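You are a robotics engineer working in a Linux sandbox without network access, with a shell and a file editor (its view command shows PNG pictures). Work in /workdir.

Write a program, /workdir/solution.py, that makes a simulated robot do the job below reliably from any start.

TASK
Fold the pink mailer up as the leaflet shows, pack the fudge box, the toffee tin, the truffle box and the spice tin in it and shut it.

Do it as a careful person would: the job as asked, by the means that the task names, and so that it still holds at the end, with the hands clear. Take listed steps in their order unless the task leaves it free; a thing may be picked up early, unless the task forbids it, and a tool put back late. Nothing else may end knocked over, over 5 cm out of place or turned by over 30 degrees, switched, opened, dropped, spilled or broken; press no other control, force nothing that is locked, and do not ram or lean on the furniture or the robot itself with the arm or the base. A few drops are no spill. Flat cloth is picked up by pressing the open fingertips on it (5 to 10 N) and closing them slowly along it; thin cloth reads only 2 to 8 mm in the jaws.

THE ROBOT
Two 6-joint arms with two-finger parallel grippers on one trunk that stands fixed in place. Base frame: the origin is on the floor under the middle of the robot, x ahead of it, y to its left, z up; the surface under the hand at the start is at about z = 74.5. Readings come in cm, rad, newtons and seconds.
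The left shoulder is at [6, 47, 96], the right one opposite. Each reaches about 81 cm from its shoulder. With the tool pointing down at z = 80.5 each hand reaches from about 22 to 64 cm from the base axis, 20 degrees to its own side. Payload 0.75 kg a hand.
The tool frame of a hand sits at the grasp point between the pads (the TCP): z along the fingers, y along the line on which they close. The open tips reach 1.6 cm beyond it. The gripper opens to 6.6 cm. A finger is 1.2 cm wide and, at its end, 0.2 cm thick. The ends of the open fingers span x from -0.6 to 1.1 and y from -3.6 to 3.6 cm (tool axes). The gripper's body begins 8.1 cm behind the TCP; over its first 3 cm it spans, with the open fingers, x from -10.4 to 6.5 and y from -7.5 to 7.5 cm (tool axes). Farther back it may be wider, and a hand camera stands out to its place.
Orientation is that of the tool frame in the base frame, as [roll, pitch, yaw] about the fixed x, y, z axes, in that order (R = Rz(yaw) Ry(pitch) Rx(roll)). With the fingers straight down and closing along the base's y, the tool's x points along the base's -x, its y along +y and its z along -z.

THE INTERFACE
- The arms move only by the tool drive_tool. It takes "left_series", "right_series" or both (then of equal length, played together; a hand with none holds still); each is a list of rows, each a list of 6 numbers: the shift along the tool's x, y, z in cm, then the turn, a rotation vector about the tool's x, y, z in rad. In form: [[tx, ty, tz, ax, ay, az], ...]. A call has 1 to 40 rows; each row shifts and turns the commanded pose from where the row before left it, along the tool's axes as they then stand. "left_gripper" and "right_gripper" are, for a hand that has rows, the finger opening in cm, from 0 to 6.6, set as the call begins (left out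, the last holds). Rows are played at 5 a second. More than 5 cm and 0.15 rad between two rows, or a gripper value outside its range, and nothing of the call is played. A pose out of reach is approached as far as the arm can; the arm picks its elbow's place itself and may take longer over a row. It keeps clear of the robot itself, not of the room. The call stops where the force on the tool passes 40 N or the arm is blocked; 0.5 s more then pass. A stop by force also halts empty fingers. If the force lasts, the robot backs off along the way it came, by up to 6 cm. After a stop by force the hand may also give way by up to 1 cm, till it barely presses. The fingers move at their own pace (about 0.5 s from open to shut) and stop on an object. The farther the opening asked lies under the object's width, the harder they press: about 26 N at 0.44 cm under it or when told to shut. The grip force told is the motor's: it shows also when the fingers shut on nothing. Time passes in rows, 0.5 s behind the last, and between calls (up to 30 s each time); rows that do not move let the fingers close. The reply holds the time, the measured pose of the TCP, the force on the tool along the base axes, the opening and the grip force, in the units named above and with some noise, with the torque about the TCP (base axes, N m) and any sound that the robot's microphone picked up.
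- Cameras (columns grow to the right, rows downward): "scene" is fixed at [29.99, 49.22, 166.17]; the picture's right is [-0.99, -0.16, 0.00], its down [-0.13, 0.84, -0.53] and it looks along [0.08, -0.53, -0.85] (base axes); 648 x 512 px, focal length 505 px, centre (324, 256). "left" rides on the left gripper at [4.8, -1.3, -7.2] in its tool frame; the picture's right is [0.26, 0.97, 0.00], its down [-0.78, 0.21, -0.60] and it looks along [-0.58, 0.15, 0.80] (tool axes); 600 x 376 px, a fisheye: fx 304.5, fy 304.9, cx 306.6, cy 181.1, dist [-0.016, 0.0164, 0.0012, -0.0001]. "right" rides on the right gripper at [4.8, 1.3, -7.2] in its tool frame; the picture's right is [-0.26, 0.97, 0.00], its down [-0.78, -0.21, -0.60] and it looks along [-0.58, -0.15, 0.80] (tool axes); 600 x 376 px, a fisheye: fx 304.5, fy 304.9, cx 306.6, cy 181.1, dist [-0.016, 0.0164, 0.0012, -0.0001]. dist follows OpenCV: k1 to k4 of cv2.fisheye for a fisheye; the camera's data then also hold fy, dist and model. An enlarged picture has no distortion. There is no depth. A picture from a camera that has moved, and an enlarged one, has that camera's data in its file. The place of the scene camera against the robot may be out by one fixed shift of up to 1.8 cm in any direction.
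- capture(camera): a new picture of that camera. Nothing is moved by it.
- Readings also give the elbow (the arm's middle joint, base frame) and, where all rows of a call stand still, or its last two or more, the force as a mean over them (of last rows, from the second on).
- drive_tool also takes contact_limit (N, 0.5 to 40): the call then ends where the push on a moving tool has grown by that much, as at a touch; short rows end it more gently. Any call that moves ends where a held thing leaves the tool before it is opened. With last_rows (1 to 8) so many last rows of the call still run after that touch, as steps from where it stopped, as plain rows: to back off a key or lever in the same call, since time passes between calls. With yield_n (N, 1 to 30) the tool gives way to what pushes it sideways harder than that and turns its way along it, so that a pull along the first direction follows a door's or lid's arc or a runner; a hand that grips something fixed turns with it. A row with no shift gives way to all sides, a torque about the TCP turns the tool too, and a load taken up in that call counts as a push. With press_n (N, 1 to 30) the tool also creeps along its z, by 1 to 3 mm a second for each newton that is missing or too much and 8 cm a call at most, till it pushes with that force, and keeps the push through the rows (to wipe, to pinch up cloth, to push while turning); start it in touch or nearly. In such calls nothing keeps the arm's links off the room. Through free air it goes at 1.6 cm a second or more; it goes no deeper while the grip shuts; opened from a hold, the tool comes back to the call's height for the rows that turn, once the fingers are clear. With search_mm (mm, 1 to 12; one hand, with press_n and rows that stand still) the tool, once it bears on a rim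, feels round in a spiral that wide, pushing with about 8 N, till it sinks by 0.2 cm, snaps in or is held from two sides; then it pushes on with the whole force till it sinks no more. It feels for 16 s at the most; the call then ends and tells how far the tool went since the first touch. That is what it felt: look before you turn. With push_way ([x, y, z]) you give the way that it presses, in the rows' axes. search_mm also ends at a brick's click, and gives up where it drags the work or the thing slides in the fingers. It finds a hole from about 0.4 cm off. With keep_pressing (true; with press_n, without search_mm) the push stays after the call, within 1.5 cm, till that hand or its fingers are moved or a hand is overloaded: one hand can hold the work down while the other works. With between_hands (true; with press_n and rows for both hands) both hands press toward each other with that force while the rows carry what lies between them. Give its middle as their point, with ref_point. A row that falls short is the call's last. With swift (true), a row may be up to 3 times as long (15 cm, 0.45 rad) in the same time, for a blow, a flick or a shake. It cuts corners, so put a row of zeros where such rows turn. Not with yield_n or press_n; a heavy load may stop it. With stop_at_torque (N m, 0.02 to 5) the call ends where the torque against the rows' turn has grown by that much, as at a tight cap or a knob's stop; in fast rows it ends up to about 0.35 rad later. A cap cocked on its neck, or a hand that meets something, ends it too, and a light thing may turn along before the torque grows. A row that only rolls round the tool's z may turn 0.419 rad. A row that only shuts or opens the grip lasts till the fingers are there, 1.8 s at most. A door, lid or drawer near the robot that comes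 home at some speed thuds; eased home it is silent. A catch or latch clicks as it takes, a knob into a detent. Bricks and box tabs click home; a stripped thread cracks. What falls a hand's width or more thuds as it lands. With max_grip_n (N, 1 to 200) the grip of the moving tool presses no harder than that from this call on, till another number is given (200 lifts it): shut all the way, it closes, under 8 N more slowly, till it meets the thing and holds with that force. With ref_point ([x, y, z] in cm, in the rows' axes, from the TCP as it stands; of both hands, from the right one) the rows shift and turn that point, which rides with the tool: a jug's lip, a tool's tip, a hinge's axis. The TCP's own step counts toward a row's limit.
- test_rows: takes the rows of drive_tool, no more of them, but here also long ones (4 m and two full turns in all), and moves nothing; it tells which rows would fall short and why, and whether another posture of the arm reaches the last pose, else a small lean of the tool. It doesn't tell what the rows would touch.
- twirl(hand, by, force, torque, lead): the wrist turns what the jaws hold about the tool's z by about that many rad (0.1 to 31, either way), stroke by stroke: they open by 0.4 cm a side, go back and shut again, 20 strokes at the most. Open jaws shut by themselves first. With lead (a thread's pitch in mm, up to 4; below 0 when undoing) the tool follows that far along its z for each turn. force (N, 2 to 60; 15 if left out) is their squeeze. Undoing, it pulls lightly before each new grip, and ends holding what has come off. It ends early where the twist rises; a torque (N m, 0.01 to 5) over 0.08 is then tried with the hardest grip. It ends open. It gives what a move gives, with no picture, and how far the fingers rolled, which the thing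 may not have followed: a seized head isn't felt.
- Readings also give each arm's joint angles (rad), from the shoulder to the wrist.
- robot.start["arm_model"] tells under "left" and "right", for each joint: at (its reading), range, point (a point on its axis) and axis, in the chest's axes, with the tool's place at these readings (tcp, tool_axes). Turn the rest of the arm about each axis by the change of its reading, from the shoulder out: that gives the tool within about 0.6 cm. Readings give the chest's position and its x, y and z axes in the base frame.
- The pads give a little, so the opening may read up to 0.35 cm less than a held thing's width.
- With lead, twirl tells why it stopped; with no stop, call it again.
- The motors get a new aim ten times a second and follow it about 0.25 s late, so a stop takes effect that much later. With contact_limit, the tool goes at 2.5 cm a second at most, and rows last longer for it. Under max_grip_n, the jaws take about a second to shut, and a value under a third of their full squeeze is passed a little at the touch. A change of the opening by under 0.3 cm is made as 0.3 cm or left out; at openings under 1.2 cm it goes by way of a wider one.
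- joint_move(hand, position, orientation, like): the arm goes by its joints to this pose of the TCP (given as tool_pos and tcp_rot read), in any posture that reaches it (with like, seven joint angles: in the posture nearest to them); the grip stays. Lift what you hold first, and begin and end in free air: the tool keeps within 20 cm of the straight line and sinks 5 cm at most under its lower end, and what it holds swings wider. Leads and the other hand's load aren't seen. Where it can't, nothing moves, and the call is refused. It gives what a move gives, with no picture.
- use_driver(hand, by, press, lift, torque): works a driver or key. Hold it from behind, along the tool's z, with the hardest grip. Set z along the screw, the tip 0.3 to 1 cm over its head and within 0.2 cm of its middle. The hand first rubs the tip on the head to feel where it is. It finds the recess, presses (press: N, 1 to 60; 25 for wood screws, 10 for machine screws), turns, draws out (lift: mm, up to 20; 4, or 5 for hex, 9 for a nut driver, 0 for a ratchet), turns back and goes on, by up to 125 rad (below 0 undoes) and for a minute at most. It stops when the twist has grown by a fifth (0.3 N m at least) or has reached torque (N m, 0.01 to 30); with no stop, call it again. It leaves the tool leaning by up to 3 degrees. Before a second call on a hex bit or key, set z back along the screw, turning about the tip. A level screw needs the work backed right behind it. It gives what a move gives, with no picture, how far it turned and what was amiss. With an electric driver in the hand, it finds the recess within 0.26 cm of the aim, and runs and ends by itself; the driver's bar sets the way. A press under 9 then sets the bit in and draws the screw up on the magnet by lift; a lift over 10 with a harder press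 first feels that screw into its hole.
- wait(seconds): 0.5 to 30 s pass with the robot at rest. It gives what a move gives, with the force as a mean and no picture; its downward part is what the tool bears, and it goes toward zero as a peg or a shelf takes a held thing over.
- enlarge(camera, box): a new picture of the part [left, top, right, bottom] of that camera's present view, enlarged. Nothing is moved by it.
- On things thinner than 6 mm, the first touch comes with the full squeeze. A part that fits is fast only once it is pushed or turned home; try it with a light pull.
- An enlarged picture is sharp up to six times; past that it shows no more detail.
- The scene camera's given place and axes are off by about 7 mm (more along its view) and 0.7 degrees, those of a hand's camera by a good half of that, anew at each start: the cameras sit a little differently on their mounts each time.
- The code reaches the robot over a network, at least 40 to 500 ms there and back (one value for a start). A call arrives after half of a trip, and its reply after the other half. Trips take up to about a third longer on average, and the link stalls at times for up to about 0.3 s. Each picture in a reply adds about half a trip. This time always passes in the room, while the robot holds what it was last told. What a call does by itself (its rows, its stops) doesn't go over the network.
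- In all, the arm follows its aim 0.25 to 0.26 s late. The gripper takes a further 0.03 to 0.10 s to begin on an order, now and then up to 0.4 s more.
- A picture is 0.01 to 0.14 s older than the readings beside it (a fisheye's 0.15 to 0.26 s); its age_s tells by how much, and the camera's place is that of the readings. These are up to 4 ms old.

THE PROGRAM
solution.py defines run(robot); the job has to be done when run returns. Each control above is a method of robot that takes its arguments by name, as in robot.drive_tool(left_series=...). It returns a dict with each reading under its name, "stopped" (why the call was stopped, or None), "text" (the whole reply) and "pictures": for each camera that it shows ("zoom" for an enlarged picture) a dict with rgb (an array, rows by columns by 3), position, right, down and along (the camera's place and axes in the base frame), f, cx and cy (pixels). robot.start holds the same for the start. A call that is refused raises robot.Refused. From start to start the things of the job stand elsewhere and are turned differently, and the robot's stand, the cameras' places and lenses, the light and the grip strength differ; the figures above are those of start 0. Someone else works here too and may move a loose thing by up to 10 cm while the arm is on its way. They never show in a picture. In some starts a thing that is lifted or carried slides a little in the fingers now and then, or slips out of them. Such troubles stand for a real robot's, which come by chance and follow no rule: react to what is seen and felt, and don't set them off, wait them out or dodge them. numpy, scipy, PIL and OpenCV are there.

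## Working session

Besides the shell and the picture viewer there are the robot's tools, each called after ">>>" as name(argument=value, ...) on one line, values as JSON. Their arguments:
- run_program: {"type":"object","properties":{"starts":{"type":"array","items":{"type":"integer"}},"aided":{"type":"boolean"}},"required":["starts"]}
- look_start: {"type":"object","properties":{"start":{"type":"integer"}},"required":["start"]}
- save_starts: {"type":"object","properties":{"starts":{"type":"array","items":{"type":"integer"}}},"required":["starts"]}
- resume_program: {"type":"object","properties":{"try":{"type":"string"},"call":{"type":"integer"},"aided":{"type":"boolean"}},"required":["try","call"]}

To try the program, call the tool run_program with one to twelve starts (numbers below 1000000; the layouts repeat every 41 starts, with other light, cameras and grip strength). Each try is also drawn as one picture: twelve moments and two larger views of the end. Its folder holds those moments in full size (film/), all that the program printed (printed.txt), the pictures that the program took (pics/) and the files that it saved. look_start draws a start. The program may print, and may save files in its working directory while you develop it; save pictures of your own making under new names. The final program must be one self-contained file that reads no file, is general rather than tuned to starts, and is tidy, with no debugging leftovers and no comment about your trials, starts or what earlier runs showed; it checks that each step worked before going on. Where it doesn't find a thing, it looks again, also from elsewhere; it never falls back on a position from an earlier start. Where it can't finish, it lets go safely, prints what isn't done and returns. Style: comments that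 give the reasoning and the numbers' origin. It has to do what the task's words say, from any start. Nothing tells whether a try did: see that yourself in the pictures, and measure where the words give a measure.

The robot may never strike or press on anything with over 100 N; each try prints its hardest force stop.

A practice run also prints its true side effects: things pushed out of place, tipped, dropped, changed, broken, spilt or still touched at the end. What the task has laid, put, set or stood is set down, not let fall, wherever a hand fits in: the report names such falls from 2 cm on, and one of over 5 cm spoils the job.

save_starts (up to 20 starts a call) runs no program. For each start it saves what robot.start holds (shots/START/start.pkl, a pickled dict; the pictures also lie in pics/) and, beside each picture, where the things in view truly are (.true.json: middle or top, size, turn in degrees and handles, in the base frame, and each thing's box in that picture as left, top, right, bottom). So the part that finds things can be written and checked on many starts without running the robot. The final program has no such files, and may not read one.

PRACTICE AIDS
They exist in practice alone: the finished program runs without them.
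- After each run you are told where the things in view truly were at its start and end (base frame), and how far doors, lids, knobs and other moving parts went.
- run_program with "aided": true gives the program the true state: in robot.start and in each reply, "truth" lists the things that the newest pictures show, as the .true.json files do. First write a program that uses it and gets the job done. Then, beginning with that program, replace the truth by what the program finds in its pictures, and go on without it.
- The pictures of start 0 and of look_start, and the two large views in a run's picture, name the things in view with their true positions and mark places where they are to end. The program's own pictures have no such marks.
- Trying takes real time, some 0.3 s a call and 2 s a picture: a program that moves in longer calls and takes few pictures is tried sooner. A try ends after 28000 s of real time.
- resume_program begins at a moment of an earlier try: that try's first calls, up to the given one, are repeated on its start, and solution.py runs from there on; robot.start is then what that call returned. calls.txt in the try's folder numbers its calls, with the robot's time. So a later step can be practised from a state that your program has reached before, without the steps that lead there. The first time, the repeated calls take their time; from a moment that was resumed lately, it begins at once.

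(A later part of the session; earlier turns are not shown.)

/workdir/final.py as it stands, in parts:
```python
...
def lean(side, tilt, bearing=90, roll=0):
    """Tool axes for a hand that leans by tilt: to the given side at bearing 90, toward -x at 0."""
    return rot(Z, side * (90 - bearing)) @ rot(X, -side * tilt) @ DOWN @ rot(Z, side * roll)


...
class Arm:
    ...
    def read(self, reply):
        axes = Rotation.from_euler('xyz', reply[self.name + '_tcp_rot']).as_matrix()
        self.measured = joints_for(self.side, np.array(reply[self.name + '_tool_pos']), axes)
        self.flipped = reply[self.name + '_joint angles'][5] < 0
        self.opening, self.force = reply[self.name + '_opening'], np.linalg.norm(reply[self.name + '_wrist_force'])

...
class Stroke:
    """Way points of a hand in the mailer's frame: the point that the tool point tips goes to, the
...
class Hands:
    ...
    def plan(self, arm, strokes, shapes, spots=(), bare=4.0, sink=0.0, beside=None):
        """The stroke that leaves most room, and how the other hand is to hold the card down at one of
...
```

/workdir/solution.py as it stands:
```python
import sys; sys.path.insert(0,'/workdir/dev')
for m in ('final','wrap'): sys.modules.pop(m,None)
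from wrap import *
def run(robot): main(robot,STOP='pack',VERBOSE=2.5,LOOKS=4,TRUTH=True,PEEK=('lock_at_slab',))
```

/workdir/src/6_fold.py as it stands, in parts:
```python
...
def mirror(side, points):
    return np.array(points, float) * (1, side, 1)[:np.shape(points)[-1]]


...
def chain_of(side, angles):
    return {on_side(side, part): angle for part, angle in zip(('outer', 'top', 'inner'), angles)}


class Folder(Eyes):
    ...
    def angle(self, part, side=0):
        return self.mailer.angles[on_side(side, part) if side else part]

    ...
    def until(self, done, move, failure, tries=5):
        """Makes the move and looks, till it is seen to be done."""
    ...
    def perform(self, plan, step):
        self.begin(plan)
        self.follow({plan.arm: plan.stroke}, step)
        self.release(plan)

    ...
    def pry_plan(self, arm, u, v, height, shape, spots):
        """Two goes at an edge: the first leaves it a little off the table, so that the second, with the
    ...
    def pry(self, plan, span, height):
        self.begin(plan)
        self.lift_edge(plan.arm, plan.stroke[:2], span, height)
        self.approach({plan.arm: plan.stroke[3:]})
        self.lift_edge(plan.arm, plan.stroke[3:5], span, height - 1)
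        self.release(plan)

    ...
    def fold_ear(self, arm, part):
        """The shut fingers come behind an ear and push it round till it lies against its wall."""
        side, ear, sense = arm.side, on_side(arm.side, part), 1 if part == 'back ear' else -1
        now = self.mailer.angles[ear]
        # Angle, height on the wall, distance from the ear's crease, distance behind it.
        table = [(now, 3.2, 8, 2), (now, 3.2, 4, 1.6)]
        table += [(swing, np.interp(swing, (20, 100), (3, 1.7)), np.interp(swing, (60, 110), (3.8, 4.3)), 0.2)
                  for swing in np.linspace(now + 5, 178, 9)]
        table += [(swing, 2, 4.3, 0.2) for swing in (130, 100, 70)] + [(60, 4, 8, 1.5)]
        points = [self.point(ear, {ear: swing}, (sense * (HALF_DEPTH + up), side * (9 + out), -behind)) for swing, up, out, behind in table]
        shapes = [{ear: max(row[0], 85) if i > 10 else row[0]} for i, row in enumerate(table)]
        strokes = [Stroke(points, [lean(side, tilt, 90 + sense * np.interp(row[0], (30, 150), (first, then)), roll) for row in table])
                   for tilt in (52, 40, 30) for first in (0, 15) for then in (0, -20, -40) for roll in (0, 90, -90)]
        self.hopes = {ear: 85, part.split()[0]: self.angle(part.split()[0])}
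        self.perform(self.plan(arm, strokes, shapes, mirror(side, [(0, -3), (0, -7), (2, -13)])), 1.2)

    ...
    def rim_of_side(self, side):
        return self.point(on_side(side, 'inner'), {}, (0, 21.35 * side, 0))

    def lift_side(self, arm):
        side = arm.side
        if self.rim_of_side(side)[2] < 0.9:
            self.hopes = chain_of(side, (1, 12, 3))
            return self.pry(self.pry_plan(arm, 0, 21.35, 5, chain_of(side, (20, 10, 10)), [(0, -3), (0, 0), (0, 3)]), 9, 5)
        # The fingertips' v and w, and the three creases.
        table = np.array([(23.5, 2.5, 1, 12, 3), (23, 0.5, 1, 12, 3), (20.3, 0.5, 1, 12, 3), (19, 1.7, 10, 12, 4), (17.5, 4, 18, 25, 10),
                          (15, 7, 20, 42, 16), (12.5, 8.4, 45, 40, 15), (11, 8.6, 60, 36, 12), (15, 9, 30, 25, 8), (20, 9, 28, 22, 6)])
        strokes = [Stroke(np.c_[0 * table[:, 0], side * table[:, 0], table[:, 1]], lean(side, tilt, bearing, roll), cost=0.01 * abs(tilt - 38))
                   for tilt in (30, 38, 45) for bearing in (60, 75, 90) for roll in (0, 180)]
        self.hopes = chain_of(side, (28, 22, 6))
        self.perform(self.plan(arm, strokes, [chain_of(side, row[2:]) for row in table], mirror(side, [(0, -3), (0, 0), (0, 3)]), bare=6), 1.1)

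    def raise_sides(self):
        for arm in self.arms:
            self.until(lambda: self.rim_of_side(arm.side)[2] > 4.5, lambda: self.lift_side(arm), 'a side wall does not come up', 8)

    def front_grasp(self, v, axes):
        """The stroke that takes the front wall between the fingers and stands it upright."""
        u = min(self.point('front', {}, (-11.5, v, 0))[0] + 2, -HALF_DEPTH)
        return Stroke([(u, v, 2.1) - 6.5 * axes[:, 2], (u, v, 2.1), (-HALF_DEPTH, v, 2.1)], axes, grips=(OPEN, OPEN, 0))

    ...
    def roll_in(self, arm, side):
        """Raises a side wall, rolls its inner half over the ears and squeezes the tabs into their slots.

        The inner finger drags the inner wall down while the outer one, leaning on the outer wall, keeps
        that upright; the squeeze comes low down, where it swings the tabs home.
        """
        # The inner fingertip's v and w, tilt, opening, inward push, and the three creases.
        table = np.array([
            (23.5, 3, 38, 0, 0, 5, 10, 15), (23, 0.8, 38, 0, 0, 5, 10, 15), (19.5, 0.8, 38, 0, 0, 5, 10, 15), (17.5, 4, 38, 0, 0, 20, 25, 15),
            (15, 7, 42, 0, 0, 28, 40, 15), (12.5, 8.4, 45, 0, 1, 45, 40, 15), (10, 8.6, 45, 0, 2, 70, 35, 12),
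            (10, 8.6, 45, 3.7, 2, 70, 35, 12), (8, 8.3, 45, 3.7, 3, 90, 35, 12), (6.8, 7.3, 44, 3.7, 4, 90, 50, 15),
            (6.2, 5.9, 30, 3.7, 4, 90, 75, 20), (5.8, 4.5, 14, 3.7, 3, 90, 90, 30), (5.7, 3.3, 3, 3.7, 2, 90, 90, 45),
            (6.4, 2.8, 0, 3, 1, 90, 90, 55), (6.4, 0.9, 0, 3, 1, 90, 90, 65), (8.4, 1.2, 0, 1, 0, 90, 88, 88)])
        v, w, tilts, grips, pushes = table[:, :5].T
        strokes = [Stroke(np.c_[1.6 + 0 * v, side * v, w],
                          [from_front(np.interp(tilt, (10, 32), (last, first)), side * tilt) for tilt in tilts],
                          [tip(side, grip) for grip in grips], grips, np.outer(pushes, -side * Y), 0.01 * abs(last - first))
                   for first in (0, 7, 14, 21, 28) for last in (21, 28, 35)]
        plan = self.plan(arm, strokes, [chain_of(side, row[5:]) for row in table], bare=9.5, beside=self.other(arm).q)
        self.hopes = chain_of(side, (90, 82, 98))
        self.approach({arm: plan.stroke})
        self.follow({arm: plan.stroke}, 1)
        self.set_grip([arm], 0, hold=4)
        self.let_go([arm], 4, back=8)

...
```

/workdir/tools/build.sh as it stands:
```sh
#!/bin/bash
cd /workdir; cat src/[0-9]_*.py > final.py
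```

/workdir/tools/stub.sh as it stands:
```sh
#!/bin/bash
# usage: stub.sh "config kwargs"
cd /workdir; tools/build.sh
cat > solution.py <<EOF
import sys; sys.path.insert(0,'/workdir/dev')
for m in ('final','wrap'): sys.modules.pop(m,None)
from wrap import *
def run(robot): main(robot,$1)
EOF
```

```bash
cd /workdir && grep -n "def roll2" -A48 dev/job.py; sed -n 1,200p runs/119_start5/printed.txt | cut -c1-220; ls runs/119_start5/pics | head -50
```

```text
264:    def roll2(b,h,s,first=0,fs=(0,180),als=range(-10,41,5)):
265-        a=b.A[h]; n='LR'[s<0]; g=3.7
266-        # inner tip v, w, tilt, opening, load, OW, WT, IW
267-        K=np.array([(23.5,3,30,0,0,5,8,2),(23,.55,30,0,0,5,8,2),(20.3,.55,30,0,0,5,8,2),(19,1.7,32,0,0,10,12,4),(17.5,4,38,0,0,18,25,10),(15,7,42,0,0,25,40,15),(12.5,8.4,45,0,1,45,40,15),(10,8.6,45,0,2,70,35,12),
268-          (10,8.6,45,g,2,70,35,12),(8,8.3,45,g,3,90,35,12),(6.8,7.3,44,g,4,90,50,15),(6.2,5.9,30,g,4,90,75,20),(5.8,4.5,14,g,3,90,90,30),(5.7,3.3,3,g,2,90,90,45),(6.4,2.8,0,3,1,90,90,55),(6.4,.9,0,3,1,90,90,65),(8.4,1.2,0,1,0,90,88,88)])
269-        if first: K[first,:2]=(11,7.7); K[:first]=K[first]; K[:first,0]+=5; K[:first,1]=7.3
270-        angs=[{n+'OW':c[5],n+'WT':c[6],n+'IW':c[7]} for c in K]
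271-        ways=[(f,al,u) for f in fs for al in als for u in(1.6,)]
272-        P=np.array([np.c_[0*K[:,0]+u,K[:,0]*s,K[:,1]] for f,al,u in ways]); Rs=np.array([[rot(X,-s*x)@rot(Y,-al)@DOWN@rot(Z,f) for x in K[:,2]] for f,al,u in ways])
273-        ts=np.array([[tip(-s if f==0 else s,x) for x in K[:,3]] for f,al,u in ways])
274-        I,P,R,t=b.thread(h,P,Rs,ts,K[:,3],angs,bare=9.5); print([ways[i][:2] for i in I])
275-        tell=lambda k:b.peek(f'{k}',h,t[k],w=200)
276-        b.travel(h,b.at(P[0],R[0],t[0]),K[0,3]); j=1; last=b.at(P[0],R[0],t[0])
277-        for k in(5,7,9,11,13,14,15,16)[2*bool(first):]:
278-            Q=[]
279-            for i in range(j,k+1):
280-                q=a.line([b.at(P[i],R[i],t[i])],1.,last); last=b.at(P[i],R[i],t[i]); Q+=list(loaded(a.s,q,np.outer(np.linspace(K[i-1,4],K[i,4],len(q)+1)[1:],-s*b.M[:,1]),t[i]))
281-            assert b.play({h:np.array(Q)},{h:K[k,3]}); j=k+1; tell(k)
282-        b.play({h:a.qd[None]},{h:0},hold=4); tell(k); print(a.open)
283-        b.play({h:a.q[None]},{h:4},hold=2); tell(k); p,Q=a.pose(); b.stroke(h,[(p-8*Q[:,2],Q)],2); b.look('off',P=(0,9*s,4),rad=7)
284-    def wing(b,sd,om,lam,be=10,tl=0,back=0,r=7.4,l=2.8):
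285-        F=frames({'BW':89,'LID':lam,'LR'[sd<0]+'WG':om})['LR'[sd<0]+'WG']
286-        z=-np.array([np.cos(np.radians(be)),sd*np.sin(np.radians(be)),0]); R=rot(np.cross(z,Z),tl)@axes(z,y=-sd*Z)
287-        return b.at(F[0]@(np.array([11.5+r,sd*(8.15+l),.15])-back*z)+F[1],F[0]@R,tip())
288-    def wings(b):
289-        lam=b.ang['LID']; om={h:b.ang['LR'[s<0]+'WG'] for h,s in SIDES.items()}
290-        for h,s in SIDES.items(): b.travel(h,b.wing(s,om[h],lam,back=5),3)
291-        go=lambda f,xs,**k:b.play({h:b.A[h].ik(*map(np.array,zip(*[f(h,s,x) for x in xs]))) for h,s in SIDES.items()},**k)
292-        go(lambda h,s,x:b.wing(s,om[h],lam,back=x),(4,3,2,1,0)); b.play({h:a.qd[None] for h,a in b.A.items()},{h:0 for h in SIDES},hold=2)
293-        tell=lambda tag:b.look(f"{tag} {[a.open for a in b.A.values()]} {b.A['left'].F.round()}",'right',tip(),P=(2,0,9),rad=14,keep=True)
294-        tell('pinch'); go(lambda h,s,x:b.wing(s,om[h]+x*(97-om[h]),lam,tl=10*x*x),np.linspace(0,1,15)[1:]); tell('folded')
295-        go(lambda h,s,x:b.wing(s,97,x,tl=10),np.linspace(lam,35,7)[1:]); tell(35)
296-        go(lambda h,s,x:b.wing(s,97-(x-35)*.2,x,tl=10),np.linspace(35,58,7)[1:]); tell(58)
297-        b.play({h:a.q[None] for h,a in b.A.items()},{h:1.5 for h in SIDES},hold=1); tell('open')
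298-        go(lambda h,s,x:b.wing(s,92,52,tl=10,back=x),(1,3,5,8,11)); tell('off')
299-    def flap(b,sd,ta,lam,back=0,be=-10,d=3.,v=6.6):
300-        F=frames({'BW':89,'LID':lam,'TF':ta})['TF']
301-        z=-np.array([np.sin(np.radians(be)),sd*np.cos(np.radians(be)),0]); R=axes(z,y=sd*Z)
302-        return b.at(F[0]@(np.array([22.42+d,sd*v,.15])-back*z)+F[1],F[0]@R,tip())
303-    def pack(b,h,name,P,al,tl,width,round_):
304-        a=b.A[h]; s=a.s; t=tip(); b.zoom(np.array([37,38*s,76.]),14); it=[x for x in b.truth if x['name']==name][0]; c=np.array(it['centre']); best=(-9,)
305-        for yaw in(np.arange(0,360,20) if round_ else it['yaw']+np.array([0,180])):
306-            R=rot(Z,yaw)@rot(Y,-al)@DOWN@rot(Z,180); p=np.r_[c[:2],76.1]-R@t; q=a.ik(p,R); m=min(margin(q),.5)-.05*np.abs(q-a.q).sum()
307-            if m>best[0]: best=(m,p,R,yaw)
308-        m,p,R,yaw=best; print(name,it['yaw'],yaw,m)
309-        b.travel(h,(p+6*Z,R),6.6); b.stroke(h,[(p,R)],1.5); b.play({h:a.qd[None]},{h:0},hold=5,max_grip_n=8); print('  grip',a.open,b.r[h+'_gripper_force'])
310-        b.stroke(h,[(p+8*Z,R)],2); R=rot(X,s*tl)@rot(Y,-al)@DOWN@rot(Z,180); P=np.array([*P,1.1+np.sin(np.radians(tl))*width/2])
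311-        b.travel(h,b.at(P+[-1.5,0,7.5],R,t)); b.follow(h,[P+[0,0,2.5],P],R,t,1.); b.peek('down',h,t,300)
312-        b.play({h:a.qd[None]},{h:width+.6},hold=2); p,Q=a.pose(); b.stroke(h,[(p-2*Q[:,2]+Z,Q),(p-6*Q[:,2]+3*Z,Q)],1.5,max_grip_n=200); b.peek('off',h,t,300)
resumed 261 0.034 lock_sides [34.3,-0.0,178] front=48 back=55 LO=22 LT=10 LI=16 LB=79 LF=78 LW=23 RO=20 RT=9 RI=17 RB=79 RF=79
     263 follow l[-7.5 -3.2  2.3]g6.6 [33.9,0.1,179] 
     264 follow l[-6.1 -3.   3. ]g0.2 [34.6,-0.2,181] front=88
     265 carry l[ 5.  -3.   2.9]g0.2 [23.5,0.0,181] front=89 back=89 LF=76
     266 push l[-5.8 -3.   2.9]g0.2 [23.2,0.0,181] LF=75 RO=9
     267 push l[-5.7 -3.   2.9]g0.2 [23.2,-0.1,181] LF=75 RO=7
 269 t566 [23.1,-0.1,181] RO=4 | 0.43  VIS RO=20/4
     271 follow r[1.6 9.8 8.8]g0.0 [23.1,0.0,181] LO=3 LT=23
     272 follow r[1.4 7.1 3.8]g3.7 [23.1,0.0,181] LO=1 LT=23 LB=78 RO=1
     273 follow r[1.8 6.9 2.3]g3.0 [23.0,0.0,181] LO=-0 LT=23 LB=76 RO=-0
     274 follow r[1.5 8.7 1.7]g0.9 [23.0,0.0,181] LO=0 LT=23 LB=66 LF=50 RO=-0
     275 set_grip r[1.6 8.9 1.6]g0.0 [23.1,0.0,181] LO=0 LT=23 LB=66 LF=52
     276 let_go r[1.7 8.9 1.5]g4.0 [23.1,0.0,181] LO=1 LT=23 LB=47 LF=49
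 279 t596 [23.0,0.0,181] LO=1 LT=23 LB=46 LF=50 | 0.43  VIS LB=79/46 LF=69/50
     281 carry l[-15.   -2.6   2.8]g0.2 [32.2,-0.2,181] front=87 back=64 LO=9 LB=61 LF=60 RO=8
     282 let_go l[-4.9 -2.4  3. ]g6.6 [31.8,-0.2,182] front=52 back=61 LO=9 LB=61 LF=60 RO=8
lock_at_slab 0 r0.9:  286 t614 [31.5,0.0,183] front=52 back=61 LO=9 LB=61 LF=60 RO=9 | 0.45  VIS LO=1/9 LB=51/61 LF=53/60 RO=1/9
     288 follow l[-7.3 -3.2  2.3]g6.6 [31.5,0.0,183] 
     289 follow l[-6.  -3.1  2.9]g0.2 [32.0,-0.2,185] front=88 back=58
     290 carry l[ 2.2 -3.5  2.8]g0.2 [23.6,0.0,182] front=89 back=89
     291 push l[-5.9 -3.3  2.8]g0.2 [23.4,0.0,182] 
     292 push l[-5.7 -3.2  2.8]g0.2 [23.2,0.0,182] RO=2
 294 t636 [23.2,0.1,182] LO=3~ RO=0 | 0.58  VIS RO=9/0
     296 follow r[1.4 9.8 8.7]g0.0 [23.2,0.1,182] 
     297 follow r[1.7 7.4 3.2]g3.7 [23.2,0.1,182] 
     298 follow r[1.9 7.3 2. ]g3.1 [23.2,0.1,182] LF=65
     299 follow r[1.8 8.8 1.6]g1.0 [23.3,0.2,183] LF=54
     300 set_grip r[1.8 8.9 1.6]g0.0 [23.3,0.2,183] LF=57
     301 let_go r[2.1 9.1 1.5]g4.0 [23.3,0.2,183] LB=41 LF=52
 304 t663 [23.3,0.2,183] LB=40 LF=52 | 0.62 ±LO5  VIS LB=60/40
     306 carry l[-14.9  -2.1   2.8]g0.2 [32.4,-0.2,182] front=87 back=64 LO=8 LB=61 LF=60 RO=8 RI=15
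     307 let_go l[-4.8 -2.8  2.7]g6.6 [31.9,-0.2,183] front=52 back=62 LO=9 LB=61 LF=60 RO=9 RI=15
lock_at_slab 1 r0.9:  311 t680 [31.7,-0.1,184] front=52 back=61 LO=9 LB=61 LF=60 RO=9 RI=15 | 0.49  VIS LO=1/9 LB=45/61 RO=0/9
     313 follow l[-7.1 -3.2  2.3]g6.6 [31.7,-0.1,184] 
     314 follow l[-5.8 -3.2  2.6]g0.2 [32.0,-0.2,186] front=88 RF=71
     315 carry l[ 2.5 -3.6  2.5]g0.2 [23.5,0.0,182] front=89 back=90 RF=71
     316 push l[-5.8 -3.1  2.6]g0.2 [23.2,-0.1,181] RO=6 RF=71
     317 push l[-5.6 -3.   2.5]g0.2 [23.0,-0.1,180] RO=2 RF=71
 319 t699 [23.0,-0.1,180] LO=1 RO=2 RF=71 | 0.63  
     321 follow r[1.4 9.8 8.8]g0.0 [23.0,-0.1,180] LF=60 RO=2
     322 follow r[1.3 7.6 3.2]g3.7 [23.0,-0.1,180] LF=60 RO=1
     323 follow r[1.8 7.4 2.3]g3.1 [23.0,-0.1,180] LO=-0 RO=-0
     324 follow r[1.8 8.8 1.9]g1.0 [23.0,-0.1,180] LF=53 RO=-0
     325 set_grip r[1.9 8.9 1.8]g0.0 [23.0,-0.1,181] LF=56
     326 let_go r[1.9 9.1 1.9]g4.0 [23.0,-0.1,181] LB=48 LF=54
 329 t725 [23.0,-0.2,180] LB=46 RO=0 | 0.62  VIS LB=60/46
     331 carry l[-15.3  -3.2   2.4]g0.2 [32.6,-0.1,181] front=87 back=59 LO=10 LB=61 RO=10
     332 let_go l[-5.4 -2.8  2.4]g6.6 [32.2,0.0,182] front=53 back=59 LO=10 LB=61 RO=10
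lock_at_slab 2 r1.1:  336 t743 [32.2,0.0,182] front=53 back=59 LO=10 LB=61 RO=10 | 0.16 [-0.   2.5  1.3] VIS front=46/53 LO=1/10 LB=44/61 RO=0/10
     338 follow l[-7.3 -3.4  2. ]g6.6 [32.2,0.0,182] 
     339 follow l[-6.1 -3.1  2.7]g0.2 [32.8,-0.3,184] front=89 LO=8
     340 carry l[ 3.  -3.5  2.6]g0.2 [23.5,0.0,181] front=89 back=89 LO=8
     341 push l[-5.8 -3.1  2.6]g0.2 [23.2,-0.1,181] RO=6
     342 push l[-5.6 -3.1  2.6]g0.2 [23.1,-0.1,181] RO=3
 344 t765 [23.0,-0.1,181] LO=1 RO=0 | 0.66  VIS LO=6/1 RO=10/0
     346 follow r[1.4 9.9 8.6]g0.0 [23.0,-0.1,181] 
     347 follow r[1.7 7.6 3.2]g3.7 [23.0,-0.1,181] 
     348 follow r[1.8 7.5 2.2]g3.1 [23.0,-0.1,181] LF=63
     349 follow r[1.7 8.8 1.7]g1.0 [23.1,0.0,181] LF=49
     350 set_grip r[1.7 9.  1.6]g0.0 [23.1,0.0,181] LF=52
     351 let_go r[1.8 9.2 1.5]g4.0 [23.1,0.0,181] LB=46 LF=47
 354 t790 [23.1,0.0,181] LB=45 LF=47 | 0.62 ±LO11  VIS LB=60/45 LF=52/47
     356 carry l[-15.3  -2.8   2.6]g0.2 [32.6,-0.2,182] front=87 back=64 LO=8 LB=61 LF=60 RO=9 RI=15
     357 let_go l[-5.5 -2.7  2.6]g6.6 [32.3,-0.2,183] front=53 back=62 LO=8 LB=61 LF=60 RO=9 RI=15
lock_at_slab 3 r1.0:  361 t805 [32.3,-0.2,183] front=53 back=62 LO=8 LF=60 RO=9 | 0.12 [-0.1  3.6 -0.3] VIS back=70/62 LO=1/8 LF=45/60 RO=0/9
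311_zoom.json
311_zoom.png
320_right.json
320_right.png
331_right.json
331_right.png
337_left.json
337_left.png
338_right.json
338_right.png
347_right.json
347_right.png
358_right.json
358_right.png
364_left.json
364_left.png
365_right.json
365_right.png
374_right.json
374_right.png
385_right.json
385_right.png
391_left.json
391_left.png
392_right.json
392_right.png
401_right.json
401_right.png
411_right.json
411_right.png
417_left.json
417_left.png
419_right.json
419_right.png
```

```bash
cd /workdir && grep -v "^     " runs/115_start5/printed.txt | cut -c1-200 | head -20; echo; grep -v "^     " runs/117_start5/printed.txt | cut -c1-200 | head; ls runs | tail -8; ls dev/st | wc -l
```

```text
resumed 113 0.019 raise_front_wall [35.1,-2.2,-1] back=62 lid=2 LF=25 LW=23
tilt 0 l0.5 r0.5 r0.3:  126 t220 [34.9,-2.2,0] front=9? | 0.57  
tilt 1 l0.5 r0.5 r0.3:  139 t248 [35.0,-2.1,-1]  | 0.61  
bend_front_plan 2 l0.8 r0.9:  148 t272 [35.1,-2.6,-4] front=47? | 0.61  
fold_ear 0 l0.6:  157 t297 [35.1,-2.6,-4] back=54? LB=79 | 0.63  
fold_ear 0 l0.4:  165 t320 [35.1,-2.6,-4] front=38 LF=78 | 0.31 ±LF6  VIS LF=8/78
fold_ear 0 r0.6:  174 t350 [35.1,-2.7,-4] flap=0 LW=18? RB=79 | 0.57  
fold_ear 0 r0.9:  183 t376 [35.2,-2.6,-4] LW=23 RF=79 | 0.66  
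lift_side 0 l0.2:  205 t414 [35.2,-2.7,-4] flap=0 LO=6 LT=5? LI=6? | 0.67 ±LT7 ±LI8  
 208 t424 [35.2,-2.7,-4] LO=6 LT=8 LI=3 | 0.63 ±LT6 ±LI6  
lift_side 1 l0.4:    anchor left [  2 -16   2  12   0 -15] [  2   3  -1   7  -4 -10]
 218 t453 [35.3,-3.0,-5] flap=0 LO=22? LT=11 LI=15 | 0.40 ±LT7 ±LI8  VIS LT=24/11 LI=6/15
lift_side 0 r0.3:    anchor left [ 0 52 -7 -6  2  5] [ 0 47 -1 -5  0  4]
 239 t492 [35.3,-3.0,-5] RO=5 RT=8 RI=4 | 0.39 ±RT8 ±RI9 [-0.2 -3.1  0.1] VIS front=46/38 LF=74/78 RO=49/5 RT=15/8 RI=-1/4
lift_side 1 r0.5:  247 t516 [35.5,-2.8,-4] LW=23? RO=25 RI=16 | 0.35 ±RT9 ±RI9  VIS RO=10/25 RI=8/16
END 247 516.5

resumed 247 0.032 lock_sides [35.5,-2.7,-5] front=38 back=55 LO=25 LT=14 LI=17 LB=82 LF=78 LW=23 RO=25 RT=10 RI=16 RB=78 RF=79
left [1.587, 0.7, 0.0, 1.52, 2.053, -1.061, -1.089] [-1.59  0.7   1.52  1.09  1.07 -2.06] [-1.59  0.65  1.52  1.1   1.07 -2.06]
right [0.618, 0.271, 0.0, 1.642, 0.241, 1.159, -1.326] [ 0.62  0.27  1.65  0.24  1.16 -1.32] [ 0.62  0.26  1.63  0.24  1.16 -1.33]
left 11 [-1.53  0.64  1.55  1.02  1.05 -1.9 ] [-1.13  0.31  1.71  0.6   1.17 -1.35] [-0.55 -0.15  1.95  0.    1.35 -0.55]
right 26 [ 0.63  0.29  1.63  0.26  1.15 -1.17] [0.9  0.53 1.37 0.12 1.21 0.9 ] [1.15 0.75 1.14 0.   1.26 2.81]
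   BRANCH 248 left [0.63, -0.09, 1.92, 3.05, -1.35, -2.4] [-0.63, -0.09, 1.92, 0.09, 1.35, -0.74]
   NOTE 248 ['left hand out of reach, approached as far as the arm can: row 11 (row 11: joint 4 at its end (1 is at the shou']
right 5 [1.15 0.76 1.15 0.   1.22 2.81] [1.15 0.8  1.18 0.   1.17 2.81] [1.15 0.84 1.19 0.   1.11 2.81]
GAVE UP out of the right arm's reach
left 1 [-0.64 -0.09  1.93  0.09  1.31 -0.68] [-0.64 -0.09  1.93  0.09  1.31 -0.68] [-0.64 -0.09  1.93  0.09  1.31 -0.68]
112_start5
113_start5
114_start5
115_start5
116_start5
117_start5
118_start5
119_start5
60
```

```bash
cd /workdir && cat src/7_close.py
```

```text
# -------------------------------------------------------------------------- packing, shutting

class Job(Folder):
    """Packs the tray and shuts its lid."""

    def pick(self, arm, item):
        along, width, options = item.leans[0], item.size[1], []
        top, item.top = item.top, None
        for yaw in np.arange(0, 360, 15) if item.is_round else item.yaw + np.array([0, 180]):
            axes = rot(Z, yaw) @ from_front(along)
            position = top - (item.size[2] - 0.8) * Z - axes @ tip()
            q = joints_for(arm.side, position, axes)
            centres, radii = arm.balls(q[None], OPEN)
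            room = np.minimum(self.mailer.gap(centres), self.fixed_gap(arm, q[None], centres)) - radii
            options.append((crowding(room.min()) + crowding(12 * joint_margin(q)) + 0.05 * np.abs(q - arm.q).sum(), position, axes))
        _, position, axes = min(options, key=lambda option: option[0])
        self.travel({arm: (position + 6 * Z, axes)}, {arm: OPEN})
        self.play({arm: arm.line([(position, axes)], 1.5)})
        self.set_grip([arm], 0, hold=5, max_grip_n=8)       # a carton takes no more
        arm.load_radius = item.size[0] / 2 + 0.5
        self.check_load(arm, item)
        self.play({arm: arm.line([(position + 8 * Z, axes)], 2)})

    @staticmethod
    def check_load(arm, item):
        if abs(arm.opening - item.size[1]) > 0.6:
            raise Setback(f'the {item.name} is not in the hand')

    def put(self, arm, item):
        """A box goes in tilted, as the finger beside the wall needs room, and settles when the hand opens."""
        along, tilt = item.leans
        axes, berth = from_front(along, -item.side * tilt), np.array([*item.berth, 1.1 + np.sin(np.radians(tilt)) * item.size[1] / 2])
        stroke = Stroke([berth + (-1.5, 0, 7.5), berth + 2.5 * Z, berth], axes)
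        self.approach({arm: stroke}, park=True)
        self.check_load(arm, item)
        self.follow({arm: stroke}, 1)
        self.check_load(arm, item)
        arm.load_radius = 0.0
        self.set_grip([arm], item.size[1] + 0.6)
        position, axes = arm.pose()
        self.play({arm: arm.line([(position - back * axes[:, 2] + back / 2 * Z, axes) for back in (2, 6)], 1.5)}, max_grip_n=200)
        item.packed = True

    def pack_item(self, item):
        arm = self.left if item.side > 0 else self.right
        self.find_item(arm, item)
        self.pick(arm, item)
        self.put(arm, item)

    def pack(self):
        self.turn_to(40, 0, (3, 4, 12))
        for item in self.room.items:
            self.until(lambda: item.packed, lambda: self.pack_item(item), f'the {item.name} is not packed')

    def wing_grasp(self, side, lid, wing, tilt, back):
        """Point and axes of a pinch on a wing from the lid's far end, tilted outward and drawn back."""
        turns, shifts = panel_frames({**self.mailer.angles, 'lid': lid, on_side(side, 'wing'): wing})
        panel, fingers = NAMES.index(on_side(side, 'wing')), rot(Z, 12 * side) @ -X
        axes = rot(np.cross(fingers, Z), tilt) @ tool_axes(fingers, -side * Z)
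        return turns[panel] @ ((19.6, 10.25 * side, CARD / 2) - back * fingers) + shifts[panel], turns[panel] @ axes

    def fold_wings(self):
        """Both hands pinch the wings, fold them and lead them down between the side walls."""
        lid, strokes = self.angle('lid'), {}
        for arm in self.arms:
            wing = self.angle('wing', arm.side)
            # Lid, wing, tilt, distance drawn back, opening.
            table = [(lid, wing, 0, 5, 3), (lid, wing, 0, 0, 3), (lid, wing, 0, 0, 0)]
            table += [(lid, wing + share * (96 - wing), 10 * share ** 2, 0, 0) for share in np.linspace(0, 1, 8)[1:]]
            table += [(swing, np.interp(swing, (35, 58), (96, 91)), 10, 0, 0) for swing in np.linspace(lid, 68, 8)[1:]]
            table += [(59, 93, 10, 0, 0), (50, 94, 10, 0, 0), (50, 94, 10, 0, 2.5), (44, 90, 10, 3, 2.5), (44, 90, 10, 11, 2.5)]
            strokes[arm] = Stroke(*zip(*(self.wing_grasp(arm.side, *row[:4]) for row in table)), grips=[row[4] for row in table])
        self.hopes = {'lid': 31, 'left wing': 82, 'right wing': 82}
        self.approach(strokes)
        self.follow({arm: stroke[:3] for arm, stroke in strokes.items()}, 1, hold=2)
        if min(arm.opening for arm in self.arms) < 0.08:
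            raise Setback('a wing is not between the fingers')
        self.follow({arm: stroke[2:] for arm, stroke in strokes.items()}, 0.8)

    def push_flap(self, table):
        """The right hand's front finger goes through rows of lid, flap, distance from the flap's crease,
        lean, opening and push, while the left hand's fingers behind the back wall keep the tray in place."""
        lid, flap, along, tilts, grips, pushes = np.array(table, float).T
        shapes = [{'lid': a, 'flap': b} for a, b in zip(lid, flap)]
        inward = pushes[:, None] * np.array([rot(Y, -swing) @ -X for swing in lid + flap])
        stroke = Stroke([self.point('flap', shape, (FLAP_ROOT + d, -2.5, -0.1)) for shape, d in zip(shapes, along)],
                        [lean(-1, tilt, 0) for tilt in tilts], [tip(-np.sign(lean(-1, 0, 0)[0, 1]), grip) for grip in grips], grips, inward)
        stops = [Stroke([(6.8, 1.5, 3.5)], lean(1, tilt, bearing, roll), cost=0.01 * (abs(tilt - 55) + abs(bearing - 112)))
                 for tilt in (48, 55, 62) for bearing in (104, 112, 120) for roll in (0, 180)]
        stop = self.plan(self.left, stops, [{}], beside=joints_for(-1, *stroke.pose(self.mailer, len(table) // 2))).stroke
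        point, axes = stop.points[0], stop.axes[0]
        arrival = Stroke([point + 2 * X - 3 * axes[:, 2], point + 2 * X, point], axes)
        self.approach({self.left: arrival, self.right: stroke})
        self.follow({self.left: arrival}, 0.8)
        self.follow({self.right: stroke, self.left: Stroke([point] * len(table), axes, loads=-np.outer(inward[:, 0].clip(0), X))}, 1)
        self.withdraw([self.right], up=5)
        self.follow({self.left: arrival[::-1]})

    def crease_flap(self):
        """With the wings resting on the side walls the lid does not give way, so the flap's crease does."""
        lid, flap = self.angle('lid'), self.angle('flap')
        self.hopes = {'flap': 65, 'lid': lid}
        self.push_flap([(lid, flap - 18, 4.7, 8, OPEN, 0), (lid, flap, 4.7, 8, OPEN, 0), (lid, max(flap, 30), 4.6, 8, OPEN, 1),
                        (lid + 1, 60, 4.5, 12, OPEN, 2), (lid + 1, 80, 4.3, 15, OPEN, 4), (lid + 2, 100, 4.1, 20, OPEN, 5),
                        (lid + 3, 116, 4, 25, OPEN, 6), (lid + 2, 95, 4.1, 20, OPEN, 1), (lid, 70, 4.4, 14, OPEN, 0), (lid, 40, 5, 10, OPEN, 0)])

    def press_wings_in(self):
        """Each half-open hand sits astride a corner of the lid, squeezes the wing in and carries the lid down."""
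        lid, grip, strokes = self.angle('lid'), 3.4, {}
        # Lid, wing, distance out and up from the corner, push inward and downward.
        table = [(lid, 82, 2, 2.5, 0, 0), (lid, 82, 1, 0.7, 0, 0), (lid, 82, 0.5, 0.3, 0, 0), (lid, 85, 0, 0.2, 2, 0),
                 (lid, 88, 0, 0, 4, 0), (lid, 90, 0, 0, 6, 0), (lid + 1, 90, 0, 0, 6, 1)]
        table += [(swing, 90, 0, 0, 5.5, 2) for swing in np.linspace(lid + 3, 68, 12)]
        table += [(68, 88, 0, 0, 3, 2), (68, 88, 0, 0, 0, 2), (68, 88, 1.2, 0, 0, 2), (68, 88, 1.2, 0, 0, 0), (68, 88, 1.2, 3, 0, 0)]
        for arm in self.arms:
            side, wing, rows = arm.side, on_side(arm.side, 'wing'), []
            for swing, fold, out, up, squeeze, push in table:
                normal = rot(Y, -swing) @ X
                across = unit(2.1 * normal - side * np.sqrt(grip ** 2 - 2.1 ** 2) * Y)
                axes = tool_axes(side * np.cross(across, X) * -1, across)
                axes = axes if axes[0, 0] < 0 else axes @ rot(Z, 180)
                point = self.point(wing, {'lid': swing, wing: fold}, (19.7, 10.35 * side, 0)) + out * side * Y + up * normal
                rows.append((point, axes, tip(-np.sign(axes[:, 1] @ across), grip), grip, -squeeze * side * Y - push * normal))
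            strokes[arm] = Stroke(*zip(*rows))
        self.hopes = {'lid': 45, 'left wing': 86, 'right wing': 86}
        self.approach(strokes)
        self.follow(strokes, 0.55)

    def tuck_flap(self):
        """The front finger folds the flap under, and the rear one takes the lid down till the flap is inside."""
        lid = max(self.angle('lid'), 52)
        self.hopes = {'lid': 71, 'flap': 105}
        self.push_flap([(lid, 30, 4.2, 12, OPEN, 0), (lid, 60, 4.2, 15, OPEN, 0), (lid, 85, 4.1, 20, OPEN, 1), (lid + 1, 100, 4, 22, OPEN, 3),
                        (lid + 2, 110, 3.8, 25, OPEN, 4), (lid + 2, 110, 3.8, 25, 4.6, 4), (66, 110, 3.6, 24, 4.6, 4),
                        (75, 104, 2, 12, 4.6, 2), (86, 88, 0.2, 0, 4.6, 0)])

    def press_lid(self):
        stroke = Stroke([(-3.5, -2, 12), (-3.9, -2, 8), (-3.9, -2, 6.4), (-3.9, -2, 6.1), (-3.9, -2, 6.1)], lean(-1, 15, 60),
                        loads=np.outer((0, 1, 2, 6, 14), -Z))
        self.hopes = {'lid': 91, 'flap': 89, 'left wing': 90, 'right wing': 90}
        self.approach({self.right: stroke}, park=True)
        self.follow({self.right: stroke}, 0.6, hold=3)
        self.withdraw([self.right], up=5)

    def work_on_lid(self):
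        lid, flap = self.angle('lid'), self.angle('flap')
        if lid > 60 and flap > 85:
            self.press_lid()
        elif lid < 40 and min(self.angle('wing', 1), self.angle('wing', -1)) < 70:
            self.fold_wings()
        elif lid < 40:
            self.crease_flap() if flap < 50 else self.press_wings_in()
        else:
            self.tuck_flap()

    def shut(self):
        self.until(lambda: self.angle('lid') > 86, self.work_on_lid, 'the lid does not stay shut', 14)

    STAGES = ('calibrate', 'survey', 'raise_back_wall', 'settle', 'raise_front_wall', 'fold_ears', 'raise_sides',
              'lock_sides', 'pack', 'shut')


def run(robot):
    job = Job(robot)
    for i, stage in enumerate(Job.STAGES):
        try:
            getattr(job, stage)()
        except (GiveUp, Setback, robot.Refused) as reason:
            job.recover()
            print(f'Stopped: {reason}. Not done:', ', '.join(Job.STAGES[i:]).replace('_', ' '))
            return
```

```bash
cd /workdir && python3 - <<'E'
import re
p='src/6_fold.py'; s=open(p).read()
a=s.index("    def lift_side(self, arm):"); b=s.index("    def front_grasp")
s=s[:a]+'''    def lift_side(self, arm):
        """Bends a side wall in over the floor. It has to stay steep: once front and back wall stand, the
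        ears would pin a flat wall to the table, whereas a steep one pushes them in."""
        side = arm.side
        if self.rim_of_side(side)[2] < 0.9:
            self.hopes = chain_of(side, (6, 8, 3))
            return self.pry(self.pry_plan(arm, 0, 21.35, 5, chain_of(side, (20, 10, 10)), [(0, -3), (0, 0), (0, 3)]), 9, 5)
        # The fingertips' v and w, and the three creases.
        table = np.array([(23.5, 2.5, 6, 8, 3), (23, 0.5, 6, 8, 3), (20.3, 0.5, 6, 8, 3), (19, 1.7, 10, 12, 4), (17.5, 4, 18, 25, 10),
                          (15, 6.5, 25, 38, 16), (12.5, 7, 52, 30, 15), (10.5, 4.8, 76, 12, 16), (7.2, 4.2, 118, 10, 16),
                          (10, 4.5, 85, 10, 16), (13.5, 4.2, 53, 10, 16), (20, 6, 53, 10, 16)])
        strokes = [Stroke(np.c_[0 * table[:, 0], side * table[:, 0], table[:, 1]], lean(side, tilt, bearing, roll), cost=0.01 * abs(tilt - 42))
                   for tilt in (35, 42, 49) for bearing in (60, 75, 90) for roll in (0, 180)]
        self.hopes = chain_of(side, (55, 10, 15))
        self.perform(self.plan(arm, strokes, [chain_of(side, row[2:]) for row in table], mirror(side, [(0, -3), (0, -6), (-3, -3), (3, -3)]), bare=6), 1.1)

    def raise_sides(self):
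        for arm in self.arms:
            self.until(lambda: self.angle('outer', arm.side) > 38, lambda: self.lift_side(arm), 'a side wall does not come up', 8)

'''+s[b:]
s=s.replace("np.linspace(now + 5, 178, 9)","np.linspace(now + 5, 170, 9)")
s=s.replace('''            (23.5, 3, 38, 0, 0, 5, 10, 15), (23, 0.8, 38, 0, 0, 5, 10, 15), (19.5, 0.8, 38, 0, 0, 5, 10, 15), (17.5, 4, 38, 0, 0, 20, 25, 15),
            (15, 7, 42, 0, 0, 28, 40, 15), (12.5, 8.4, 45, 0, 1, 45, 40, 15), (10, 8.6, 45, 0, 2, 70, 35, 12),''','''            (19, 7, 45, 0, 0, 50, 10, 15), (15, 7, 45, 0, 0, 50, 10, 15), (12.5, 7.7, 45, 0, 1, 55, 30, 15), (10, 8.4, 45, 0, 2, 70, 35, 12),''')
s=s.replace("(10, 8.6, 45, 3.7, 2, 70, 35, 12)","(10, 8.4, 45, 3.7, 2, 70, 35, 12)")
open(p,'w').write(s)
E
tools/stub.sh "STOP='pack',VERBOSE=2.5,LOOKS=9,TRUTH=True,PEEK=('lock_at_slab','lock_second_side')"; tools/py tools/dry.py 5 2>&1 | tail -22 | cut -c1-200
```

```text
== 5
pry 0 l0.6 l0.5 r0.6 r0.7: tilt 1 l0.6 r0.6 r0.6: sweep_plan 2 l2.6 r1.4: bend_back 0 l2.0 r1.9: drag 0: pry 0 l0.5 l0.7 r0.5 r0.4: tilt 1 l0.5 l0.5 r0.5: bend_front_plan 2 l1.1 r1.1: fold_ear 0 l0.9:
 cpu 52
```

>>> resume_program(try="runs/115_start5", call=183, aided=true)

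```text
start 5: the program ran to its end; ended at 729 s after 141 calls; force stops 2, the hardest at 40 N; side effects: none; picture: runs/120_start5/film.png
truly, at the start (base frame, cm): pink mailer middle [33.4, -2.4, 74.6], turned -93.0 degrees; fudge box middle [41.5, 40.4, 76.3], turned 143.0 degrees; pink mailer inside top [33.8, -2.4, 74.8], turned -93.0 degrees; toffee tin middle [35.6, 33.6, 76.3], turned 132.0 degrees; truffle box middle [34.4, -45.9, 76.3], turned 6.0 degrees; spice tin middle [34.0, -36.9, 76.3], turned -5.0 degrees; pink mailer left outer wall middle [34.2, 9.8, 74.6], turned to -0.0 degrees (shut 90.0, open 0.0); pink mailer left wall top middle [34.4, 13.1, 74.6], turned to 0.0 degrees (shut 90.0, open 0.0); pink mailer left inner wall middle [34.6, 16.2, 74.6], turned to 0.0 degrees (shut 90.0, open 0.0); pink mailer left front ear middle [25.7, 9.6, 74.6], turned to -0.0 degrees (shut 90.0, open 0.0); pink mailer left back ear middle [42.5, 8.6, 74.6], turned to 0.0 degrees (shut 90.0, open 0.0); pink mailer right inner wall middle [32.3, -21.0, 74.6], turned to 0.0 degrees (shut 90.0, open 0.0); pink mailer right wall top middle [32.5, -17.8, 74.6], turned to 0.0 degrees (shut 90.0, open 0.0); pink mailer front wall middle [24.9, -1.9, 74.6], turned to 0.0 degrees (shut 90.0, open 0.0); pink mailer back wall middle [42.0, -2.9, 74.6], turned to -0.0 degrees (shut 90.0, open 0.0); pink mailer right outer wall middle [32.7, -14.6, 74.6], turned to -0.0 degrees (shut 90.0, open 0.0)
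truly, at the end (base frame, cm): pink mailer middle [33.9, -0.3, 74.6], turned 92.0 degrees; fudge box middle [41.5, 40.4, 76.3], turned 143.0 degrees; pink mailer inside top [33.5, -0.3, 74.8], turned 92.0 degrees; toffee tin middle [35.6, 33.6, 76.3], turned 132.0 degrees; truffle box middle [34.4, -45.9, 76.3], turned 6.0 degrees; spice tin middle [34.0, -36.9, 76.3], turned -5.0 degrees; pink mailer left inner wall middle [34.5, -15.7, 81.7], turned to 2.0 degrees (shut 90.0, open 0.0); pink mailer right inner wall middle [33.4, 14.9, 81.6], turned to 8.9 degrees (shut 90.0, open 0.0); pink mailer left wall top middle [34.4, -13.9, 79.1], turned to 8.8 degrees (shut 90.0, open 0.0); pink mailer left front ear middle [39.7, -9.6, 78.3], turned to 78.1 degrees (shut 90.0, open 0.0); pink mailer right front ear middle [39.0, 9.3, 78.3], turned to 79.5 degrees (shut 90.0, open 0.0); pink mailer right wall top middle [33.5, 13.7, 78.7], turned to 18.4 degrees (shut 90.0, open 0.0); pink mailer left outer wall middle [34.3, -11.7, 76.7], turned to 45.4 degrees (shut 90.0, open 0.0); pink mailer right outer wall middle [33.6, 11.3, 76.5], turned to 39.9 degrees (shut 90.0, open 0.0); pink mailer left back ear middle [29.2, -9.9, 78.3], turned to 78.5 degrees (shut 90.0, open 0.0); pink mailer right back ear middle [28.5, 9.0, 78.3], turned to 78.2 degrees (shut 90.0, open 0.0)
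truly, parts that move: pink mailer left outer wall turns from 90 (shut) to 0 (open) degrees: -0 at the start, -0 to 90.7 on the way, 45.4 at the end; pink mailer left wall top turns from 90 (shut) to 0 (open) degrees: 0 at the start, -0.4 to 18.5 on the way, 8.8 at the end; pink mailer left inner wall turns from 90 (shut) to 0 (open) degrees: 0 at the start, -10.3 to 16.6 on the way, 2 at the end; pink mailer left front ear turns from 90 (shut) to 0 (open) degrees: -0 at the start, -0 to 99.4 on the way, 78.1 at the end; pink mailer left back ear turns from 90 (shut) to 0 (open) degrees: 0 at the start, -1.2 to 99.4 on the way, 78.5 at the end; pink mailer right inner wall turns from 90 (shut) to 0 (open) degrees: 0 at the start, 0 to 11.1 on the way, 8.9 at the end; pink mailer right wall top turns from 90 (shut) to 0 (open) degrees: 0 at the start, -0.2 to 22.7 on the way, 18.4 at the end; pink mailer front wall turns from 90 (shut) to 0 (open) degrees: 0 at the start, 0 to 92.4 on the way, 52.3 at the end
 264 follow l[-7.1 -3.3  2. ]g6.5 [33.6,-0.4,180] RT=17 RI=9 RB=78 RF=79
     265 follow l[-5.9 -3.   2.7]g0.3 [34.0,-1.1,185] front=86 LF=82 RT=18 RI=9 RB=78
     266 carry l[ 4.5 -3.5  2.6]g0.2 [23.6,-0.2,182] front=88 back=89 LF=84 RT=22 RI=11 RB=84
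     267 push l[-6.1 -3.1  2.7]g0.2 [23.4,-0.2,181] LF=86 RT=22 RI=11 RB=85 RF=85
     268 push l[-5.9 -3.   2.7]g0.2 [23.3,-0.2,181] LF=86 RT=21 RI=11 RB=86 RF=86
 270 t602 [23.3,-0.3,181 TILT1] LF=86 RT=21 RI=11 RB=86 | 0.51  VIS RT=8/21 RB=80/86
     272 follow r[ 1.4 10.3  8.3]g0.0 [23.1,-0.2,180 TILT1] LO=86 LT=0 LI=-10 LB=89 LF=89 LW=62
   NOTE 273 ['stopped in row 7 (right hand): the force on the tool passed its limit at 40 N (the readings are from']
     274 let_go r[ 1.3 10.5  6.6]g5.6 [23.4,0.5,179 TILT1] LO=90 LT=14 LI=-7 LB=91 LF=91 LW=94
     277 carry l[-14.6  -2.6   2.6]g0.2 [31.9,-0.5,181] front=86 back=62 LO=49 LF=83 RB=78 RF=81
turn 0 r0.5: Trying again: stopped in row 7 (right hand): the force on the tool passed its limit at 40 N (the readings are from after the stop); the commanded pose is now the measured one
 284 t630 [29.9,-0.2,183] front=51 back=61 LO=48 LI=1 LF=78 LW=60 RB=78 RF=72 | 0.46 ±LO4  VIS LT=81/9 LI=93/1 LW=23/60 RF=84/72
turn 0:  293 t655 [33.7,-0.3,183] RF=79 | 0.51  
     295 follow l[-7.3 -3.3  2.2]g6.6 [33.6,-0.3,183] 
     296 follow l[-6.  -3.2  2.8]g0.3 [34.2,-0.7,189] front=86 LF=82 RO=42
     297 carry l[ 4.1 -3.9  2.8]g0.2 [23.9,-0.1,183] front=89 back=88 LF=85 RO=44 RB=84 RF=85
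     298 push l[-6.1 -3.2  2.8]g0.2 [23.6,0.0,182] LF=87 RO=44 RB=85 RF=87
     299 push l[-6.  -3.1  2.8]g0.2 [23.5,-0.1,182] LF=88 RO=44 RB=85 RF=88
 301 t673 [23.5,-0.1,181] LB=86~ LF=88 RO=44 RB=86 RF=88 | 0.69  
     303 follow r[1.3 9.9 8.8]g0.0 [23.4,0.0,181] LO=86 LB=89 LW=82 RO=44 RF=88
   NOTE 304 ['stopped in row 8 (right hand): the force on the tool passed its limit at 40 N (the readings are from']
     305 let_go r[ 1.3 10.   6.5]g5.7 [23.4,0.5,180] LO=90 LT=18 LI=8 LB=90 LW=157 RO=44 RF=87
     308 carry l[-14.8  -2.7   2.6]g0.2 [32.3,0.1,181] front=86 back=60 LO=48 LB=79 LF=83 RB=78
turn 0 r0.8: Trying again: stopped in row 8 (right hand): the force on the tool passed its limit at 40 N (the readings are from after the stop); the commanded pose is now the measured one
 315 t702 [30.8,0.5,183] front=52 back=60 LF=78 RB=78 RF=76 | 0.15 [  1.   -1.9 -16.6] VIS front=84/52 back=73/60 LO=82/47 LT=70/9 LI=93/2 LF=89/78 RF=86/76
turn 0:  324 t728 [33.9,-0.3,182]  | 0.53  
turn 0:
```

```bash
cd /workdir && head -12 runs/120_start5/printed.txt | cut -c1-200; ls runs/120_start5 runs/120_start5/film
```

```text
resumed 183 0.021 raise_sides [35.4,-2.7,-5] front=39 back=56 flap=-3 LB=80 LF=79 LW=23 RB=79 RF=80
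lift_side 0 l0.2:  203 t415 [35.2,-2.8,-5] LO=6 LT=7 | 0.59  
 206 t421 [35.2,-2.8,-5] LO=6 LT=7 | 0.56  
lift_side 1 l1.0:  214 t449 [35.3,-2.9,-5] LO=52 LI=17 | 0.54  
 217 t453 [35.3,-2.9,-5] LO=52 LI=17 | 0.55  
lift_side 0 r0.3:  237 t494 [35.3,-2.9,-5] RT=8 | 0.63  
 240 t499 [35.3,-2.9,-5] RT=8 | 0.62  
lift_side 1 r1.1:  249 t535 [35.4,-2.6,-4] RO=48 RT=17 RI=9 | 0.60  
 252 t543 [35.4,-2.6,-4] RO=48 RT=17 RI=9 | 0.59  
turn 0:  261 t576 [33.6,-0.4,180] front=47 LO=44 RO=41 RT=17 RI=9 | 0.55  
     264 follow l[-7.1 -3.3  2. ]g6.5 [33.6,-0.4,180] RT=17 RI=9 RB=78 RF=79
     265 follow l[-5.9 -3.   2.7]g0.3 [34.0,-1.1,185] front=86 LF=82 RT=18 RI=9 RB=78
runs/120_start5:
calls.txt
film
film.png
final_used.txt
look203.pkl
look206.pkl
look214.pkl
look217.pkl
look237.pkl
look240.pkl
look249.pkl
look252.pkl
look261.pkl
look270.pkl
look284.pkl
look293.pkl
look301.pkl
look315.pkl
look324.pkl
pics
printed.txt
solution.py

runs/120_start5/film:
00_0s.png
01_25s.png
02_64s.png
03_87s.png
04_120s.png
05_169s.png
06_211s.png
07_306s.png
08_389s.png
09_487s.png
10_676s.png
11_729s.png
```

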